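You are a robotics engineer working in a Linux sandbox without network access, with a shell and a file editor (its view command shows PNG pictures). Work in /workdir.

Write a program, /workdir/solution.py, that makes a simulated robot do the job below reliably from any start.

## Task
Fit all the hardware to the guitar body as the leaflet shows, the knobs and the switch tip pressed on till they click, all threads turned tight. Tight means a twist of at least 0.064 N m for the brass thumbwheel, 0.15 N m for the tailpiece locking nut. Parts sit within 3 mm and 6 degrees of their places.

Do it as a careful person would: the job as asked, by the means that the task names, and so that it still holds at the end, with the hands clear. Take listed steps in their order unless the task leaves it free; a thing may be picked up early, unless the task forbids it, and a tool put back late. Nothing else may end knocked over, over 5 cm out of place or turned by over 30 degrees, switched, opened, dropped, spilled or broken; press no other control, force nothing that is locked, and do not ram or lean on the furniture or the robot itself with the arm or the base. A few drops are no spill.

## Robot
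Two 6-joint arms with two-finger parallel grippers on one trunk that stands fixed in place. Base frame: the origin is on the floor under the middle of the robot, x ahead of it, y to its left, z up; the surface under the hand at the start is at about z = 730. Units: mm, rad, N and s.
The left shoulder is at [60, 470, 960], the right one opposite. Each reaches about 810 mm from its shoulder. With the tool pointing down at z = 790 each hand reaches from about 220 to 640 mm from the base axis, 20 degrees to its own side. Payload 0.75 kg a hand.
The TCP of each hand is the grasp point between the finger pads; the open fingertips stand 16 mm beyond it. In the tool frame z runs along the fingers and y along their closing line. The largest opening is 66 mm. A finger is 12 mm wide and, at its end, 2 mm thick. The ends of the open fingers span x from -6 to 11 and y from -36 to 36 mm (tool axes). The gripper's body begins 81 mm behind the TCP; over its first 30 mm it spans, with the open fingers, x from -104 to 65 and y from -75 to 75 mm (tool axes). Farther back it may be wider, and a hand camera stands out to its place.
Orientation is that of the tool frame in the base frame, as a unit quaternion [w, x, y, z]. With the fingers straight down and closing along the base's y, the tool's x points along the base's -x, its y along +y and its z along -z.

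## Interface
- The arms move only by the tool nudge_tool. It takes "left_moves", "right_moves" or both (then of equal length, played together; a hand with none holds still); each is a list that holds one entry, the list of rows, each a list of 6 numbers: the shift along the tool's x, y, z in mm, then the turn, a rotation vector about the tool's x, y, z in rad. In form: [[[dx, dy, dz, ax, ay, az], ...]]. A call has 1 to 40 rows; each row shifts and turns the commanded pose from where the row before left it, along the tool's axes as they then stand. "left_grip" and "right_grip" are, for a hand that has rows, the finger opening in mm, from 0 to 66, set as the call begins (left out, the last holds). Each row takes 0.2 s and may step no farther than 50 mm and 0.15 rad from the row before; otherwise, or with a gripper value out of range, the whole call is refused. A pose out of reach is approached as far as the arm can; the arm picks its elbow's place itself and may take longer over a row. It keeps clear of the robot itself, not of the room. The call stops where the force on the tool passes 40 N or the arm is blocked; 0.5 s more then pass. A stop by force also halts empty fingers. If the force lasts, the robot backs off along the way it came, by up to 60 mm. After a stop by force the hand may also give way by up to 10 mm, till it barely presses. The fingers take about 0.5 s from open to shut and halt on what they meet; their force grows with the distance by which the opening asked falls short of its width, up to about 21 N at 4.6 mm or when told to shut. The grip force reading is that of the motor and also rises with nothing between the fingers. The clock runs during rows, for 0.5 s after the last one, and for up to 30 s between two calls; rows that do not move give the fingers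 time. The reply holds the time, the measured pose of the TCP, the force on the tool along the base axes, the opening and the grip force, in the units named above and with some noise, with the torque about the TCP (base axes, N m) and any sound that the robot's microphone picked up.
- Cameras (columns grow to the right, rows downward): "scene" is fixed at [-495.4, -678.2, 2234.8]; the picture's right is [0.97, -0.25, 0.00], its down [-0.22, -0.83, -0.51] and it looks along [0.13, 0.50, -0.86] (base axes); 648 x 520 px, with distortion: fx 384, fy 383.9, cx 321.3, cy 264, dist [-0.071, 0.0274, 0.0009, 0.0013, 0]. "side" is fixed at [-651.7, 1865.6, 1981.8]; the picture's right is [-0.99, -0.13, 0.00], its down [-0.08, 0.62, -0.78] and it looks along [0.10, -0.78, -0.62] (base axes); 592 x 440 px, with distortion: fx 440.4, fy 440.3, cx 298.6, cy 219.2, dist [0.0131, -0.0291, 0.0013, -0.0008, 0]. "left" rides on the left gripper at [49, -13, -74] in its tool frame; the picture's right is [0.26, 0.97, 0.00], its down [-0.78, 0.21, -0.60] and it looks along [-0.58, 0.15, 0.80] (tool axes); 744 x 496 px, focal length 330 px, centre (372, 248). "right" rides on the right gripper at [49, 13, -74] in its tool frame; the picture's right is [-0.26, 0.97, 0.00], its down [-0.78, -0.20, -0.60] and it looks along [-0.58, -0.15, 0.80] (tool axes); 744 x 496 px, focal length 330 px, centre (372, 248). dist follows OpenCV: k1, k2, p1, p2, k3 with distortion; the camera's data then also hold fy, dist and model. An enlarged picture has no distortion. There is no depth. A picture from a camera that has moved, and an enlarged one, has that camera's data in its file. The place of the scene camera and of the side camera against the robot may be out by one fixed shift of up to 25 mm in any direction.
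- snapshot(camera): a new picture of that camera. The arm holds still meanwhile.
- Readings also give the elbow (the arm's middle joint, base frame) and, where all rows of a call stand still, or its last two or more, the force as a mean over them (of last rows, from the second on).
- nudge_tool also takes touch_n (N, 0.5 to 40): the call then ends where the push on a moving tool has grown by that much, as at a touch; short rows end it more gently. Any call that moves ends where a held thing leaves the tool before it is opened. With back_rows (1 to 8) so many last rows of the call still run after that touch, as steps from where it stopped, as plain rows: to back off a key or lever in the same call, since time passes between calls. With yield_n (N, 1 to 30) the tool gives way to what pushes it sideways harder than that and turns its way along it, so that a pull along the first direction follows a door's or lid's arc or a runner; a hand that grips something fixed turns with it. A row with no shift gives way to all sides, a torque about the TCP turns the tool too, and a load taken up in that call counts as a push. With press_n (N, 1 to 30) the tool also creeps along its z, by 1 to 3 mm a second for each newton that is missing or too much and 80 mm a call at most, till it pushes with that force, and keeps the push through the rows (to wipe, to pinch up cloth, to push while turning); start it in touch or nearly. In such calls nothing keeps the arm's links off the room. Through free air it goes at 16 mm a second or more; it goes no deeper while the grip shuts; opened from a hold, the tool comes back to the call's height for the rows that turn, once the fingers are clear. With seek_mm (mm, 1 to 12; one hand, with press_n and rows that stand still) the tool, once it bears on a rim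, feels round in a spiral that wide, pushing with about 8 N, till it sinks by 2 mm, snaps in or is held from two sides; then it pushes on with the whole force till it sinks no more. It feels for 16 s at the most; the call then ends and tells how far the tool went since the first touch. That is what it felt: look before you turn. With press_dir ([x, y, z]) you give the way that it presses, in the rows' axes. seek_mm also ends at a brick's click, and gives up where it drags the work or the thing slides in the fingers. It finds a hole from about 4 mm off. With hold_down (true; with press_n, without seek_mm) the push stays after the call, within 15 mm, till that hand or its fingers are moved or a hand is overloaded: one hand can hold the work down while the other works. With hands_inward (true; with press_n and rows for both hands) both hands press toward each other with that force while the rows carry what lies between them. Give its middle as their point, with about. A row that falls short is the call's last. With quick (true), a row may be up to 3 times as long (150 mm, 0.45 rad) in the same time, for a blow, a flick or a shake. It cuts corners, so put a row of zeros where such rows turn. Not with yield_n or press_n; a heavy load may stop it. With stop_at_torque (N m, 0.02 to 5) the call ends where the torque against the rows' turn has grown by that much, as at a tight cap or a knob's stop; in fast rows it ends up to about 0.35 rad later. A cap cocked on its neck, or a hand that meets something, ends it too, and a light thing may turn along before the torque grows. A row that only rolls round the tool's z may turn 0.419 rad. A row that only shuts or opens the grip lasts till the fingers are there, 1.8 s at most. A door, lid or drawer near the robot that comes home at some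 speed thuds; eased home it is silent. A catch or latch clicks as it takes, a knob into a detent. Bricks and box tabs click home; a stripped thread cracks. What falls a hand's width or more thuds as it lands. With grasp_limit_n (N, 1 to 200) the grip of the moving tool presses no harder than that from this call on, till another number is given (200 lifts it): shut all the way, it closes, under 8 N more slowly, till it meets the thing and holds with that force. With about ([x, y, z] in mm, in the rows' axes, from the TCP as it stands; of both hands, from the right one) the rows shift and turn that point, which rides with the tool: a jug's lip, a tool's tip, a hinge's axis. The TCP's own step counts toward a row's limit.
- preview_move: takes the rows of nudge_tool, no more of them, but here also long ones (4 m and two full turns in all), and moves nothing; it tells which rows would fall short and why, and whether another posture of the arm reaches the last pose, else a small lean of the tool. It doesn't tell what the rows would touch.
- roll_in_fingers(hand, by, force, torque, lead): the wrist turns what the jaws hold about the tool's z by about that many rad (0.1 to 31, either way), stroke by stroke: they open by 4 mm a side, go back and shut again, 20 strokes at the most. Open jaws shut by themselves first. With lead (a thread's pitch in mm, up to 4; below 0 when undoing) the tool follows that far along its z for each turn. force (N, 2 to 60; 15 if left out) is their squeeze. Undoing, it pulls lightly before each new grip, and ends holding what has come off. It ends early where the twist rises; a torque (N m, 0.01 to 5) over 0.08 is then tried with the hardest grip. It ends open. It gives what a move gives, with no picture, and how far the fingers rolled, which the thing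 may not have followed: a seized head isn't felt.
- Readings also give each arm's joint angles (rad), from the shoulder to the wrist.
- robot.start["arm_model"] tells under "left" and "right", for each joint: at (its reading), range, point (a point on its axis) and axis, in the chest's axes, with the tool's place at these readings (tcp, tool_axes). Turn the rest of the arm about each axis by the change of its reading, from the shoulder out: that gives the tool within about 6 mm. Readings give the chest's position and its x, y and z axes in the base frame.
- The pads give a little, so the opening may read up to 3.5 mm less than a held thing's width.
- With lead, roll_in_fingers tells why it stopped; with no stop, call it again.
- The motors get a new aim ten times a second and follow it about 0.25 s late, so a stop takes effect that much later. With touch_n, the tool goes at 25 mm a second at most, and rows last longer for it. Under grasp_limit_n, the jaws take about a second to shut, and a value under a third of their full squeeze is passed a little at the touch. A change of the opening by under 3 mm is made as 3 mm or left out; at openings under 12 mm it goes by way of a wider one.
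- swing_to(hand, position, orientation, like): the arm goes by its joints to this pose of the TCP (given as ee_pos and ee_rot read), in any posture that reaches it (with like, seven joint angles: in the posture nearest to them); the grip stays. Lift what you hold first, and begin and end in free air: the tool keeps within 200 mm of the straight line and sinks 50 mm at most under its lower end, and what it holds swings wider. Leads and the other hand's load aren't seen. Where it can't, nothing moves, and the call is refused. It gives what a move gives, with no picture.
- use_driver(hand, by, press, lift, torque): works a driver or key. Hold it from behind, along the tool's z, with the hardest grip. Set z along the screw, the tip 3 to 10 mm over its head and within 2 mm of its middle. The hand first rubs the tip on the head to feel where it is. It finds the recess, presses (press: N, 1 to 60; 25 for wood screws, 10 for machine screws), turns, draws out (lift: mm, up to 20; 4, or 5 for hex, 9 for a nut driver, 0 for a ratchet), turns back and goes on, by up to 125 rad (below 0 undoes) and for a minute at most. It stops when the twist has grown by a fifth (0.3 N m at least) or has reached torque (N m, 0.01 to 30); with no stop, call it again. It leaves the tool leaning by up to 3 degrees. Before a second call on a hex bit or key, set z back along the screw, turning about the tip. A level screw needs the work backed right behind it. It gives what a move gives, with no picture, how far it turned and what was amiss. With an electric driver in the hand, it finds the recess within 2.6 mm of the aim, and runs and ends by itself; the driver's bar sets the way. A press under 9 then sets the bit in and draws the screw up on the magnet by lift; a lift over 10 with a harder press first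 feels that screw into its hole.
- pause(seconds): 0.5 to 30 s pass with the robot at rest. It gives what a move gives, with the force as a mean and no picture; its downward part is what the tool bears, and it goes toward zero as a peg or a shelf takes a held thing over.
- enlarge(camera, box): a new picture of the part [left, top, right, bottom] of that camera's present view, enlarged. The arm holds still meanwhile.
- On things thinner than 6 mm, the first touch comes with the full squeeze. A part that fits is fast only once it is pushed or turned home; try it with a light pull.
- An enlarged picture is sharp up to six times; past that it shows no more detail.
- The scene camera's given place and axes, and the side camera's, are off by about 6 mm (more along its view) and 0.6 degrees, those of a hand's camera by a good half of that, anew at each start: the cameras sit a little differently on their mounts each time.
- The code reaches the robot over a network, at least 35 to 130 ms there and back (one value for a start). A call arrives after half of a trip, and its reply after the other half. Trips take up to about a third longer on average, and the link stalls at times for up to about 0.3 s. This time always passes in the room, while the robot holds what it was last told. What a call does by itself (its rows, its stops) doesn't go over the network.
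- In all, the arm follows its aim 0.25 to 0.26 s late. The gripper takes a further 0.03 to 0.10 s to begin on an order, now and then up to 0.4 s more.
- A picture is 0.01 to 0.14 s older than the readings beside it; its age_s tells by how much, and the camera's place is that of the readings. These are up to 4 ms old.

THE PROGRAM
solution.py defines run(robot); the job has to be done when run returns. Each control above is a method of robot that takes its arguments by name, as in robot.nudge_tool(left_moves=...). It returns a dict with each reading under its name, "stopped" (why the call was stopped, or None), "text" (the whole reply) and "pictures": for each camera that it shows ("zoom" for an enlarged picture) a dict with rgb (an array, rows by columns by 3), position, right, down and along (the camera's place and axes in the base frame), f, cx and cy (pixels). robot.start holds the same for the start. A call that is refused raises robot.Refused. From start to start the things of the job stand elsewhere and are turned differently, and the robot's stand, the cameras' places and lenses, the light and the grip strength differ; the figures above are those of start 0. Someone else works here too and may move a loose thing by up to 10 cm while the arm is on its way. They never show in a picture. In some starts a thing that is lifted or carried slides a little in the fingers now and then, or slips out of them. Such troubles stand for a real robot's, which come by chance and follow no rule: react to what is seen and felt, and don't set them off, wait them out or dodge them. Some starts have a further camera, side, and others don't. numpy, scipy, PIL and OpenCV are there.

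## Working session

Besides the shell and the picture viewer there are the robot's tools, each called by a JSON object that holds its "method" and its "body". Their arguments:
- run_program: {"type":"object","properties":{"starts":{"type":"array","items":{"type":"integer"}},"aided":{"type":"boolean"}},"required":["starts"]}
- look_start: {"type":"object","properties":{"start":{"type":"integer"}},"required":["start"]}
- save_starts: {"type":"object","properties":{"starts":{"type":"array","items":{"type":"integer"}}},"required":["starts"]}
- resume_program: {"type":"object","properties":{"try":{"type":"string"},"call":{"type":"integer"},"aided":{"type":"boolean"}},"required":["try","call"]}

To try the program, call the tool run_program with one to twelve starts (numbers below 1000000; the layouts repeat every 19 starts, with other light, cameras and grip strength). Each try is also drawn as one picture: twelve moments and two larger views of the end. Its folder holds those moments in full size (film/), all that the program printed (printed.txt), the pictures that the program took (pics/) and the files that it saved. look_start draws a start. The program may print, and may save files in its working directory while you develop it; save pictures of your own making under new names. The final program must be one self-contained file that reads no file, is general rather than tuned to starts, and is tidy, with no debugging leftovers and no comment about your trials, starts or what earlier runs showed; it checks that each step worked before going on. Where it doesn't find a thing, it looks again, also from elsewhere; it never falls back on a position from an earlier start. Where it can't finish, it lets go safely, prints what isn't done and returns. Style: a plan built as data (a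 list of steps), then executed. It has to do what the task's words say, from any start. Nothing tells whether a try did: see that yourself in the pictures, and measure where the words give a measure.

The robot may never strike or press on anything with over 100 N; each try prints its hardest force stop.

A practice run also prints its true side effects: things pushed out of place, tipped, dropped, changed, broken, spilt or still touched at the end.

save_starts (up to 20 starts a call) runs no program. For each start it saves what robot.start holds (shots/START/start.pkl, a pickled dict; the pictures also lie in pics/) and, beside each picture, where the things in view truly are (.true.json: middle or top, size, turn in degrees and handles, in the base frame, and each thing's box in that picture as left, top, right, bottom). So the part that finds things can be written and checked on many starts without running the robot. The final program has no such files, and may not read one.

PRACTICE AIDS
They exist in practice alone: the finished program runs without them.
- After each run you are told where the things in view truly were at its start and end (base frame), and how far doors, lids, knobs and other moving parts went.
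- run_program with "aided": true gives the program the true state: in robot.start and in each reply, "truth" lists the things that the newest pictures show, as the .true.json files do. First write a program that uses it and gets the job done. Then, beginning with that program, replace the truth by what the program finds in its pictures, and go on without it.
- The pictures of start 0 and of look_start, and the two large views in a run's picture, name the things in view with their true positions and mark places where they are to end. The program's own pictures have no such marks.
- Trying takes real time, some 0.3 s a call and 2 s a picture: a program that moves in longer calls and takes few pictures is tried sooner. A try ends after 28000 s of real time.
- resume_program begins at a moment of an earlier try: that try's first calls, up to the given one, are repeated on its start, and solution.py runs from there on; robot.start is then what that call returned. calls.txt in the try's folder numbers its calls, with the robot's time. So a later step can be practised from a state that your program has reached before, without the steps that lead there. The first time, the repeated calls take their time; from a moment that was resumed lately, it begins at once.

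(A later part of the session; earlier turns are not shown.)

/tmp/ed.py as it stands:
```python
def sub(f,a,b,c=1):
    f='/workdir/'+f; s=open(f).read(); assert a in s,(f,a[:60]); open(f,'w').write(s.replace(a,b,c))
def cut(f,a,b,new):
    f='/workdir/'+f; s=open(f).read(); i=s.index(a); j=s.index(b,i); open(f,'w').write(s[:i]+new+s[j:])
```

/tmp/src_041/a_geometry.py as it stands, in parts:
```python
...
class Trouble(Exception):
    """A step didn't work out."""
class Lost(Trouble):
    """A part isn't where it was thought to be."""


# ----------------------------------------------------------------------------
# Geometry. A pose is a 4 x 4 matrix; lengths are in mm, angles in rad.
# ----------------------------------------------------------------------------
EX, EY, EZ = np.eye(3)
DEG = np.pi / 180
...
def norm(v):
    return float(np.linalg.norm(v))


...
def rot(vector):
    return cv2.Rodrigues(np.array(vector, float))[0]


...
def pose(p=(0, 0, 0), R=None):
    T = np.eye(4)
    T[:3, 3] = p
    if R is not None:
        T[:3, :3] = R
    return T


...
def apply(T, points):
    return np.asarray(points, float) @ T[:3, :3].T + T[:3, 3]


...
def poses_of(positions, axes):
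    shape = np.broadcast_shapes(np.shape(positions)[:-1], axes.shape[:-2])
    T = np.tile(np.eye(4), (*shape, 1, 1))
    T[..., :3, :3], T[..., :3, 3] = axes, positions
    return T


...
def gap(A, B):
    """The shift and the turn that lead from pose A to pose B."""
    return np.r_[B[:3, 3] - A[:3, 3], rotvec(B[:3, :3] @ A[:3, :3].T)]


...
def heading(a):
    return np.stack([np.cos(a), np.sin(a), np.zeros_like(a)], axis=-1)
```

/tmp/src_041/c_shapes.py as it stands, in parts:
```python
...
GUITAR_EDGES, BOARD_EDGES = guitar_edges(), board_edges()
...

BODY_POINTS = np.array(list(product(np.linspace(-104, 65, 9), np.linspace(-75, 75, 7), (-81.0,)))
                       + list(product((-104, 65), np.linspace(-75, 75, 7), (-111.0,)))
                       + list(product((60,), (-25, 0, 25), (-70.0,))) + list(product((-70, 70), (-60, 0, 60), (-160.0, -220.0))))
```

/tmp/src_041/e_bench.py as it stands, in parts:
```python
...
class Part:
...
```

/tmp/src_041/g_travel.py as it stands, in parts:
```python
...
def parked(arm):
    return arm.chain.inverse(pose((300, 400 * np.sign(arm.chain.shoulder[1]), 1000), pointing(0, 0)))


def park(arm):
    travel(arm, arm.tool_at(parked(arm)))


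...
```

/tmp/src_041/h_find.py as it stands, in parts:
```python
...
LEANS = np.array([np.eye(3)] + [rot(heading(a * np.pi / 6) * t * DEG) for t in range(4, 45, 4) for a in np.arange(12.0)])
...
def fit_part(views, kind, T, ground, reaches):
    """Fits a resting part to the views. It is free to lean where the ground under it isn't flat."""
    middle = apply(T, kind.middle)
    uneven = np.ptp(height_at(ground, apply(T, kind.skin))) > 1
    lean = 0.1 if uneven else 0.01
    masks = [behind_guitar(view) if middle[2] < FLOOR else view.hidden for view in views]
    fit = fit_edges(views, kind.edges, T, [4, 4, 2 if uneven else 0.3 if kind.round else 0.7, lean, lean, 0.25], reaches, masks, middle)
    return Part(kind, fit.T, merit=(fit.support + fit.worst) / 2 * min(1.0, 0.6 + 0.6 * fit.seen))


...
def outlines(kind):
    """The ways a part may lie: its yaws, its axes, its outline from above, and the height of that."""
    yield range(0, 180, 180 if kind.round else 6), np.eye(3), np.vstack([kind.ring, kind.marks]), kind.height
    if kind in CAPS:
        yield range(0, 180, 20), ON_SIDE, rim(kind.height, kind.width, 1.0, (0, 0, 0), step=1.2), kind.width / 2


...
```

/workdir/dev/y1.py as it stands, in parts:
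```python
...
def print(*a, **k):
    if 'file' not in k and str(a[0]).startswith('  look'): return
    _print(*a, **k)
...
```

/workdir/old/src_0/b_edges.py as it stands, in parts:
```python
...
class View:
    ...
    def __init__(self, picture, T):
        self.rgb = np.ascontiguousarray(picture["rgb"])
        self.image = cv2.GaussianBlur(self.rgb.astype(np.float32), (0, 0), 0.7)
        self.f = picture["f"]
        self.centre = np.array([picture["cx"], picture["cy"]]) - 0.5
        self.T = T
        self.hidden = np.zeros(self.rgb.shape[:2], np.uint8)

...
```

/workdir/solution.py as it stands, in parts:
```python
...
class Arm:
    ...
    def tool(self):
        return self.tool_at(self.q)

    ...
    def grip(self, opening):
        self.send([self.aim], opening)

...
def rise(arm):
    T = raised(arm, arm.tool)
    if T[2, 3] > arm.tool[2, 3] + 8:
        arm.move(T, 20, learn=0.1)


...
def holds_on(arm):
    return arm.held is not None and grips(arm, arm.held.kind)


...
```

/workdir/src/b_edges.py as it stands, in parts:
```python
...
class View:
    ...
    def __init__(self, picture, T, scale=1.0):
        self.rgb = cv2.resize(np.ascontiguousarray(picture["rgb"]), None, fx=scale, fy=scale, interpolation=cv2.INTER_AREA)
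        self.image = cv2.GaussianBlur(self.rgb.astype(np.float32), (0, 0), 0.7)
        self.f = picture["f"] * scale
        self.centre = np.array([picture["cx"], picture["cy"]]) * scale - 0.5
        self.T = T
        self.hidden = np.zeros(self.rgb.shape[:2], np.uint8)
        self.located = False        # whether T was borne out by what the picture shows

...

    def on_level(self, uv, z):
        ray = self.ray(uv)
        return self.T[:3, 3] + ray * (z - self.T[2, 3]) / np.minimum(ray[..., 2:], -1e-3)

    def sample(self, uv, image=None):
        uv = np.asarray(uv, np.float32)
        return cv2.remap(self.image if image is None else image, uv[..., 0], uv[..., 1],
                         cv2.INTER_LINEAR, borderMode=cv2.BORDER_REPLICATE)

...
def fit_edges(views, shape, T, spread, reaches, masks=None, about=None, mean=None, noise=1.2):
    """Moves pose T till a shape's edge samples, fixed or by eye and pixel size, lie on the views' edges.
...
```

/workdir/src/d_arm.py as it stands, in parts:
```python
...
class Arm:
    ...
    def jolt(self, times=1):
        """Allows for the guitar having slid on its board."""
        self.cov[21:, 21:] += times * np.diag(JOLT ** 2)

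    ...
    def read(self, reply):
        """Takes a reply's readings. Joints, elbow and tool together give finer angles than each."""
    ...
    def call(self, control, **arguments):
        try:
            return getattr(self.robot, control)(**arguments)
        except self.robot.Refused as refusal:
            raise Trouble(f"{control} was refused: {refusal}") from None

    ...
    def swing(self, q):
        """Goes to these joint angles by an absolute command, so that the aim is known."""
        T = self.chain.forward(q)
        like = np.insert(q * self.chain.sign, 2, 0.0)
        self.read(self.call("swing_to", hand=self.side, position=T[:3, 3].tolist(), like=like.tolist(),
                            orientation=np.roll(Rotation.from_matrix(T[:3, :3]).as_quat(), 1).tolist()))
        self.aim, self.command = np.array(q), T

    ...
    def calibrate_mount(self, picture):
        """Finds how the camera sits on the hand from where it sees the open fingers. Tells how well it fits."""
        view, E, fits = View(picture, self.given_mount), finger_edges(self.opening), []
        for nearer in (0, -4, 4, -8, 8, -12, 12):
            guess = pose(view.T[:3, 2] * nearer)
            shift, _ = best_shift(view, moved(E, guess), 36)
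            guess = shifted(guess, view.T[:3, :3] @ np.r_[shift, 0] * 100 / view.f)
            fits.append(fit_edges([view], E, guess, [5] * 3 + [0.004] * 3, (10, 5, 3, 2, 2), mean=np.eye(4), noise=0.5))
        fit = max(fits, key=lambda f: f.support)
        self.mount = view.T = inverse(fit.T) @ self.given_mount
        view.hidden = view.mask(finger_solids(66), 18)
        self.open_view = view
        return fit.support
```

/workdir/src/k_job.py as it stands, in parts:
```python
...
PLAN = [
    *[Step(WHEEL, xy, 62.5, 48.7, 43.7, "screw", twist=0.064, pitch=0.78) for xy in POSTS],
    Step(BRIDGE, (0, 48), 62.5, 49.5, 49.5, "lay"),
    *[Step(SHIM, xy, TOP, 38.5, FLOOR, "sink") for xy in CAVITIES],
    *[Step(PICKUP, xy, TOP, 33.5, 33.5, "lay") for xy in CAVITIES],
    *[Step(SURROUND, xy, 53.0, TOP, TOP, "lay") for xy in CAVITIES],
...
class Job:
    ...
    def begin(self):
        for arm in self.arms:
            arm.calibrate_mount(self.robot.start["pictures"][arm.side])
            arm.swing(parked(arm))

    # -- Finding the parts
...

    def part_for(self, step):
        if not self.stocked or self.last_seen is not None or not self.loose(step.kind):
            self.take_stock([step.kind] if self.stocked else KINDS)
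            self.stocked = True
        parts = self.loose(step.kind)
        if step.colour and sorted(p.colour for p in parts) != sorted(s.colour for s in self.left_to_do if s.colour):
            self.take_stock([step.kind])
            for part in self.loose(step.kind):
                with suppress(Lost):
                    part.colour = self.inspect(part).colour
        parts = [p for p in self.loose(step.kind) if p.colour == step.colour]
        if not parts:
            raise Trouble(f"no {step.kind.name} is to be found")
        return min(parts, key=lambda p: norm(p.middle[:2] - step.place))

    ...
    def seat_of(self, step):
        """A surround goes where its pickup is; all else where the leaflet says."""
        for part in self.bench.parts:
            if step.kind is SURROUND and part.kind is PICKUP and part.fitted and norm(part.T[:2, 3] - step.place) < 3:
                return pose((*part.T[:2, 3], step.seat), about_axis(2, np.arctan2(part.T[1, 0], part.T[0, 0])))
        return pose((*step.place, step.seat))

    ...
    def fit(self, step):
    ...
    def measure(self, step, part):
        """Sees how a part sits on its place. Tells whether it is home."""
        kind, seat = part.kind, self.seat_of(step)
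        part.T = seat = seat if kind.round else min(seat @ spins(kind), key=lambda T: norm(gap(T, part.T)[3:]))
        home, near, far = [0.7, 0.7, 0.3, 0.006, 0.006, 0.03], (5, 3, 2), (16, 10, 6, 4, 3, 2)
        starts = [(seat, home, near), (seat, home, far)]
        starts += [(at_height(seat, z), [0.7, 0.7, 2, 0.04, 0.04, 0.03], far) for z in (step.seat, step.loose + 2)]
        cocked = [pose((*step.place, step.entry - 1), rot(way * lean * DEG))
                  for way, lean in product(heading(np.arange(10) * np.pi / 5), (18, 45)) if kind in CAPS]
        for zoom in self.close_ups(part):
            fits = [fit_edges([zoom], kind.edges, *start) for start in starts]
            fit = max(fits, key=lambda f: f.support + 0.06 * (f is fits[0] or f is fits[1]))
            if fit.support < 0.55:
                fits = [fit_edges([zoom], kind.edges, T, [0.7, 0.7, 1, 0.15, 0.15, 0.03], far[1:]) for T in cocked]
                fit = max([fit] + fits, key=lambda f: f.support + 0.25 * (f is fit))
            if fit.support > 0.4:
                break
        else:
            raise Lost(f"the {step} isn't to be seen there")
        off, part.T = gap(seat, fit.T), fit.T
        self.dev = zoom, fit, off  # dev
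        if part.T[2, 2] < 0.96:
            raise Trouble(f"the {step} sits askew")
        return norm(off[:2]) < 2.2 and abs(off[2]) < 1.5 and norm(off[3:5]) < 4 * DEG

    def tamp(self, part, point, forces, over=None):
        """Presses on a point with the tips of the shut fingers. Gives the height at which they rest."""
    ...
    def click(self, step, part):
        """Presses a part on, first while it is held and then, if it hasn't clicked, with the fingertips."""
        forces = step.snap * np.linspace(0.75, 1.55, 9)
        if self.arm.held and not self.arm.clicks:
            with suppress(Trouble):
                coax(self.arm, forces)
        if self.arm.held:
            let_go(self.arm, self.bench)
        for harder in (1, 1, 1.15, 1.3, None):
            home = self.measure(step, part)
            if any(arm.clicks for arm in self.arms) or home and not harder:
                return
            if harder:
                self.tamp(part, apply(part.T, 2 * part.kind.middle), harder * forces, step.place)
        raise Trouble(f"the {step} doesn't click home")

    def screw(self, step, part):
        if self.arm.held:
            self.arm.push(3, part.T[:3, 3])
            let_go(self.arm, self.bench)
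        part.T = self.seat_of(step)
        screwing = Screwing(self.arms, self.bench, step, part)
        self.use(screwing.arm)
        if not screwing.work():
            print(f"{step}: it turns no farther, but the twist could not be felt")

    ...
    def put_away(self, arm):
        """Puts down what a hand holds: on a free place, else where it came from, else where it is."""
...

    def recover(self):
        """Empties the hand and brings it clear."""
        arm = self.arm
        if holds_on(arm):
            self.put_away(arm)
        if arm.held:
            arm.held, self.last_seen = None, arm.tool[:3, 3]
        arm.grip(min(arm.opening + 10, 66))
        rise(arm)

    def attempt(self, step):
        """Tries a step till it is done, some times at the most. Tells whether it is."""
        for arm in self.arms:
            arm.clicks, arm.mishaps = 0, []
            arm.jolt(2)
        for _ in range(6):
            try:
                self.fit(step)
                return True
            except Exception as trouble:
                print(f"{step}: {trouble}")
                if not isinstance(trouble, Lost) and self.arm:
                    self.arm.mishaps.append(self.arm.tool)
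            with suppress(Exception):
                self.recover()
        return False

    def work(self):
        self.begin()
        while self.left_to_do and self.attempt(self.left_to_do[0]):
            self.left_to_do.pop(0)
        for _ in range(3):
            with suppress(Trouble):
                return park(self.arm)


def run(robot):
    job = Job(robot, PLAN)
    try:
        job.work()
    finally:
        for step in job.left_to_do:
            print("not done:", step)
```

```bash
cd /workdir; cat > /tmp/e2.py <<'EOF'
exec(open('/tmp/ed.py').read())
sub('src/a_geometry.py', '''    """A part isn't where it was thought to be."""
''', '''    """A part isn't where it was thought to be."""


class Missing(Trouble):
    """A part is nowhere to be found."""
''')
sub('src/k_job.py', '''            arm.calibrate_mount(self.robot.start["pictures"][arm.side])
            arm.swing(parked(arm))
''', '''            fits_well = arm.calibrate_mount(self.robot.start["pictures"][arm.side])
            arm.swing(parked(arm))
            if not fits_well:
                arm.calibrate_mount(arm.call("snapshot", camera=arm.side)["pictures"][arm.side])
''')
sub('src/d_arm.py', "where it sees the open fingers. Tells how well it fits.", "where it sees the open fingers. Tells whether it does.")
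sub('src/d_arm.py', "        return fit.support\n", "        return fit.support > 0.6\n")
cut('src/k_job.py', "    def part_for(self, step):", "        if not self.stocked or", '''    def on_its_pin(self, step):
        """A round part that went missing near its place may sit on it, where a search takes it for the pin."""
        if step.kind.round and self.last_seen is not None and norm(self.last_seen[:2] - step.place) < 30:
            part = Part(step.kind, self.seat_of(step), step.colour, oriented=True)
            with suppress(Trouble):
                self.measure(step, part)
            if part.merit > 0.6:
                self.bench.parts.append(part)
                self.last_seen = None

    def part_for(self, step):
        self.on_its_pin(step)
''')
sub('src/k_job.py', '''            raise Trouble(f"no {step.kind.name} is to be found")''', '''            raise Missing(f"no {step.kind.name} is to be found")''')
sub('src/k_job.py', "        off, part.T = gap(seat, fit.T), fit.T\n", "        off, part.T, part.merit = gap(seat, fit.T), fit.T, fit.support\n")
cut('src/k_job.py', "        for harder in (1, 1, 1.15, 1.3, None):", "    def screw(", '''        home = self.measure(step, part)
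        for harder in (1, 1, 1.15, 1.3):
            if self.clicked():
                return
            self.tamp(part, apply(part.T, 2 * part.kind.middle), harder * forces, step.place)
            home = self.measure(step, part)
        if not home and not self.clicked():
            raise Trouble(f"the {step} doesn't click home")

    def clicked(self):
        return any(arm.clicks for arm in self.arms)

''')
cut('src/k_job.py', "    def attempt(self, step):", "def run(robot):", '''    def attempt(self, step):
        """Tries a step till it is done, some times at the most. Tells whether it is."""
        for arm in self.arms:
            arm.clicks, arm.mishaps = 0, []
            arm.jolt(2)
        troubles = []
        while len(troubles) < 7 and sum(isinstance(t, Missing) for t in troubles) < 2:
            try:
                self.fit(step)
                return True
            except Exception as trouble:
                print(f"{step}: {trouble}")
                troubles.append(trouble)
            with suppress(Exception):
                if not isinstance(troubles[-1], (Lost, Missing)):
                    self.arm.mishaps.append(self.arm.tool)
                self.recover()
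        return False

    def finish(self):
        """Brings the hand that was at work clear of everything."""
        for _ in range(3):
            with suppress(Exception):
                self.recover()
                return park(self.arm)

    def work(self):
        try:
            self.begin()
        except Trouble as trouble:
            print(trouble)
        while self.left_to_do and self.attempt(self.left_to_do[0]):
            self.left_to_do.pop(0)
        self.finish()


''')
cut('src/k_job.py', "    try:\n        job.work()", '        for step in job.left_to_do:\n', "    job.work()\n")
sub('src/k_job.py', '''        for step in job.left_to_do:
            print("not done:", step)''', '''    for step in job.left_to_do:
        print("not done:", step)''')
EOF
python3 /tmp/e2.py; tail -50 src/k_job.py
```

```text
        """Empties the hand and brings it clear."""
        arm = self.arm
        if holds_on(arm):
            self.put_away(arm)
        if arm.held:
            arm.held, self.last_seen = None, arm.tool[:3, 3]
        arm.grip(min(arm.opening + 10, 66))
        rise(arm)

    def attempt(self, step):
        """Tries a step till it is done, some times at the most. Tells whether it is."""
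        for arm in self.arms:
            arm.clicks, arm.mishaps = 0, []
            arm.jolt(2)
        troubles = []
        while len(troubles) < 7 and sum(isinstance(t, Missing) for t in troubles) < 2:
            try:
                self.fit(step)
                return True
            except Exception as trouble:
                print(f"{step}: {trouble}")
                troubles.append(trouble)
            with suppress(Exception):
                if not isinstance(troubles[-1], (Lost, Missing)):
                    self.arm.mishaps.append(self.arm.tool)
                self.recover()
        return False

    def finish(self):
        """Brings the hand that was at work clear of everything."""
        for _ in range(3):
            with suppress(Exception):
                self.recover()
                return park(self.arm)

    def work(self):
        try:
            self.begin()
        except Trouble as trouble:
            print(trouble)
        while self.left_to_do and self.attempt(self.left_to_do[0]):
            self.left_to_do.pop(0)
        self.finish()


def run(robot):
    job = Job(robot, PLAN)
    job.work()
    for step in job.left_to_do:
        print("not done:", step)
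```

```bash
cd /workdir; cat > /tmp/e3.py <<'EOF'
exec(open('/tmp/ed.py').read())
sub('src/k_job.py', '''            arm.swing(parked(arm))
            if not''', '''            with suppress(Trouble):
                arm.swing(parked(arm))
            if not''')
cut('src/k_job.py', "    def recover(self):", "def run(robot):", '''    def recover(self):
        """Empties the hand and brings it clear."""
        arm = self.arm
        for _ in range(3):
            with suppress(Exception):
                if holds_on(arm):
                    self.put_away(arm)
                if arm.held:
                    arm.held, self.last_seen = None, arm.tool[:3, 3]
                arm.grip(min(arm.opening + 10, 66))
                return rise(arm)

    def attempt(self, step):
        """Tries a step till it is done, some times at the most. Tells whether it is."""
        for arm in self.arms:
            arm.clicks, arm.mishaps = 0, []
            arm.jolt(2)
        troubles = []
        while len(troubles) < 7 and sum(isinstance(t, Missing) for t in troubles) < 2:
            try:
                self.fit(step)
                return True
            except Exception as trouble:
                print(f"{step}: {trouble}")
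                troubles.append(trouble)
                if self.arm and not isinstance(trouble, (Lost, Missing)):
                    self.arm.mishaps.append(self.arm.tool)
            self.recover()
        return False

    def work(self):
        self.begin()
        while self.left_to_do and self.attempt(self.left_to_do[0]):
            self.left_to_do.pop(0)
        for _ in range(3):
            with suppress(Exception):
                return park(self.arm)


''')
EOF
python3 /tmp/e3.py
cat > dev/build.sh <<'EOF'
#!/bin/bash
# build.sh [dev scripts]: concatenates src (+ dev logging + scripts) into solution.py; the clean build drops lines marked "# dev"
cd /workdir
if [ -n "$1" ]; then (cat src/*.py dev/devlog.py; cd dev; cat "$@") > solution.py; else cat src/*.py | grep -v '  # dev$' > solution.py; fi
python3 -m py_compile solution.py && wc -l solution.py
EOF
dev/build.sh; python3 - <<'EOF'
import ast,re
src=open('/workdir/solution.py').read(); t=ast.parse(src)
names=[n.name for n in ast.walk(t) if isinstance(n,(ast.FunctionDef,ast.ClassDef))]
for n in t.body:
    if isinstance(n,ast.Assign):
        for x in ast.walk(n.targets[0]):
            if isinstance(x,ast.Name): names.append(x.id)
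for n in names:
    if len(re.findall(r'\b'+n+r'\b',src))<2: print('unused',n)
print([ (i+1,len(l)) for i,l in enumerate(src.split('\n')) if len(l)>120])
EOF
python3 -m pyflakes solution.py 2>&1 | head; head -5 src/a_geometry.py
```

```text
2236 solution.py
unused on_level
unused __str__
[(139, 123), (365, 121), (500, 129), (722, 121), (1074, 122), (1161, 121), (1195, 136), (1619, 123), (1805, 121)]
python3.13: No module named pyflakes
from contextlib import suppress
from dataclasses import dataclass
from itertools import product

import cv2
```

```bash
cd /workdir; cat > /tmp/e4.py <<'EOF'
exec(open('/tmp/ed.py').read())
sub('src/a_geometry.py', 'from contextlib import suppress\n', '''"""Fits the hardware to the guitar body, step by step as PLAN lists it.

The joints are soft and their readings are off, so each hand keeps finding its true place from the
edges of the guitar in its own camera. The loose parts are recognised by their outlines. Each is seen
again before it is taken, in the fingers, and on its place. A step that goes wrong is tried afresh.
"""
from contextlib import suppress
''')
cut('src/b_edges.py', "    def on_level(", "    def sample(", "")
sub('src/b_edges.py', '''        self.rgb = cv2.resize(np.ascontiguousarray(picture["rgb"]), None, fx=scale, fy=scale, interpolation=cv2.INTER_AREA)
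''', '''        rgb = np.ascontiguousarray(picture["rgb"])
        self.rgb = cv2.resize(rgb, None, fx=scale, fy=scale, interpolation=cv2.INTER_AREA)
''')
EOF
python3 /tmp/e4.py; grep -n '.\{121,\}' src/*.py; grep -n on_level dev/y1.py dev/devlog.py
```

```text
src/c_shapes.py:45:        points += [start + corner * out, start + corner * side + np.outer((np.arange(n) + 0.5) / max(n, 1), end - start)]
src/c_shapes.py:180:                       + list(product((60,), (-25, 0, 25), (-70.0,))) + list(product((-70, 70), (-60, 0, 60), (-160.0, -220.0))))
src/d_arm.py:222:                reply = self.read(self.call("nudge_tool", **{self.side + "_moves": [rows[first:first + 40]]}, **options))
src/g_travel.py:52:    poses = poses_of(np.reshape(targets, (-1, 1, 3)) - axes @ (distance * ray + arm.mount[:3, 3]), axes).reshape(-1, 4, 4)
src/h_find.py:7:LEANS = np.array([np.eye(3)] + [rot(heading(a * np.pi / 6) * t * DEG) for t in range(4, 45, 4) for a in np.arange(12.0)])
src/h_find.py:41:    fit = fit_edges(views, kind.edges, T, [4, 4, 2 if uneven else 0.3 if kind.round else 0.7, lean, lean, 0.25], reaches, masks, middle)
src/j_handle.py:19:    """Brings the open fingers down round a part to pose T, or that short of it, in steps so as not to bear on anything."""
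src/j_handle.py:206:        fits = [fit_edges([view], step.kind.edges, pose((*step.place, z)), [0.3, 0.3, 3, 0.01, 0.01, 0.01], (6, 4, 3, 2))
```

```bash
cd /workdir; cat > /tmp/e5.py <<'EOF'
exec(open('/tmp/ed.py').read())
sub('src/c_shapes.py', '''        points += [start + corner * out, start + corner * side + np.outer((np.arange(n) + 0.5) / max(n, 1), end - start)]
''', '''        along = np.outer((np.arange(n) + 0.5) / max(n, 1), end - start)
        points += [start + corner * out, start + corner * side + along]
''')
cut('src/c_shapes.py', "BODY_POINTS = ", "-220.0))))", '''BODY_POINTS = np.array([*product(np.linspace(-104, 65, 9), np.linspace(-75, 75, 7), (-81,)),
                        *product((-104, 65), np.linspace(-75, 75, 7), (-111,)),
                        *product((60,), (-25, 0, 25), (-70,)),
                        *product((-70, 70), (-60, 0, 60), (-160, ''')
sub('src/c_shapes.py', "(-160, -220.0))))", "(-160, -220))])")
sub('src/d_arm.py', '''                reply = self.read(self.call("nudge_tool", **{self.side + "_moves": [rows[first:first + 40]]}, **options))
''', '''                options[self.side + "_moves"] = [rows[first:first + 40]]
                reply = self.read(self.call("nudge_tool", **options))
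''')
sub('src/g_travel.py', '''    poses = poses_of(np.reshape(targets, (-1, 1, 3)) - axes @ (distance * ray + arm.mount[:3, 3]), axes).reshape(-1, 4, 4)
''', '''    positions = np.reshape(targets, (-1, 1, 3)) - axes @ (distance * ray + arm.mount[:3, 3])
    poses = poses_of(positions, axes).reshape(-1, 4, 4)
''')
sub('src/h_find.py', '''LEANS = np.array([np.eye(3)] + [rot(heading(a * np.pi / 6) * t * DEG) for t in range(4, 45, 4) for a in np.arange(12.0)])
''', '''LEANS = np.array([np.eye(3)] + [rot(way * lean * DEG) for lean in range(4, 45, 4)
                                for way in heading(np.arange(12) * np.pi / 6)])
''')
sub('src/h_find.py', '''    lean = 0.1 if uneven else 0.01
''', '''    lift, lean = (2, 0.1) if uneven else (0.3 if kind.round else 0.7, 0.01)
''')
sub('src/h_find.py', "[4, 4, 2 if uneven else 0.3 if kind.round else 0.7, lean, lean, 0.25]", "[4, 4, lift, lean, lean, 0.25]")
sub('src/j_handle.py', "Brings the open fingers down round a part to pose T, or that short of it, in steps so as not to bear on anything.", "Brings the open fingers down to pose T, or that short of it, in steps so as not to bear on anything.")
sub('src/j_handle.py', '''        fits = [fit_edges([view], step.kind.edges, pose((*step.place, z)), [0.3, 0.3, 3, 0.01, 0.01, 0.01], (6, 4, 3, 2))
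''', '''        spread = [0.3, 0.3, 3, 0.01, 0.01, 0.01]
        fits = [fit_edges([view], step.kind.edges, pose((*step.place, z)), spread, (6, 4, 3, 2))
''')
EOF
python3 /tmp/e5.py; grep -n '.\{121,\}' src/*.py; cd dev; export PYTHONPATH=$PYTHONPATH:.; python3 - <<'EOF'
from lib import *
import glob
g={}
for f in sorted(glob.glob('/tmp/src_041/*.py')): exec(compile(open(f).read(),f,'exec'),g)
print(abs(g['BODY_POINTS']-BODY_POINTS).max(), abs(g['LEANS']-LEANS).max(), abs(g['GUITAR_EDGES']-GUITAR_EDGES).max())
EOF
cd ..; grep -n "_recover\b\|def _recover" -A4 dev/y1.py | head -12; dev/build.sh y1.py; cp -r src /tmp/src_042; df -h /workdir | tail -1
```

```text
0.0 0.0 0.0
61:def _recover(job):
62-    try: _recover0(job)
63-    except Exception: say('RECOVER FAILED', traceback.format_exc(limit=-2)); raise
64-    step, e = TROUBLES[-1]
65-    if sum(s is step for s, _ in TROUBLES) >= MAXT or 'to be found' in str(e): raise Skip
66:Job.recover = _recover
67-class Skip(BaseException): pass
68-GROUPS = [(0,1,2), (3,5,7), (4,6,8), (9,10,11), (12,), (13,), (14,), (15,), (16,)]
69-_attempt0 = Job.attempt
70-def _attempt(job, step):
2432 solution.py
/dev/vda        252G   17G   65G  21% /
```

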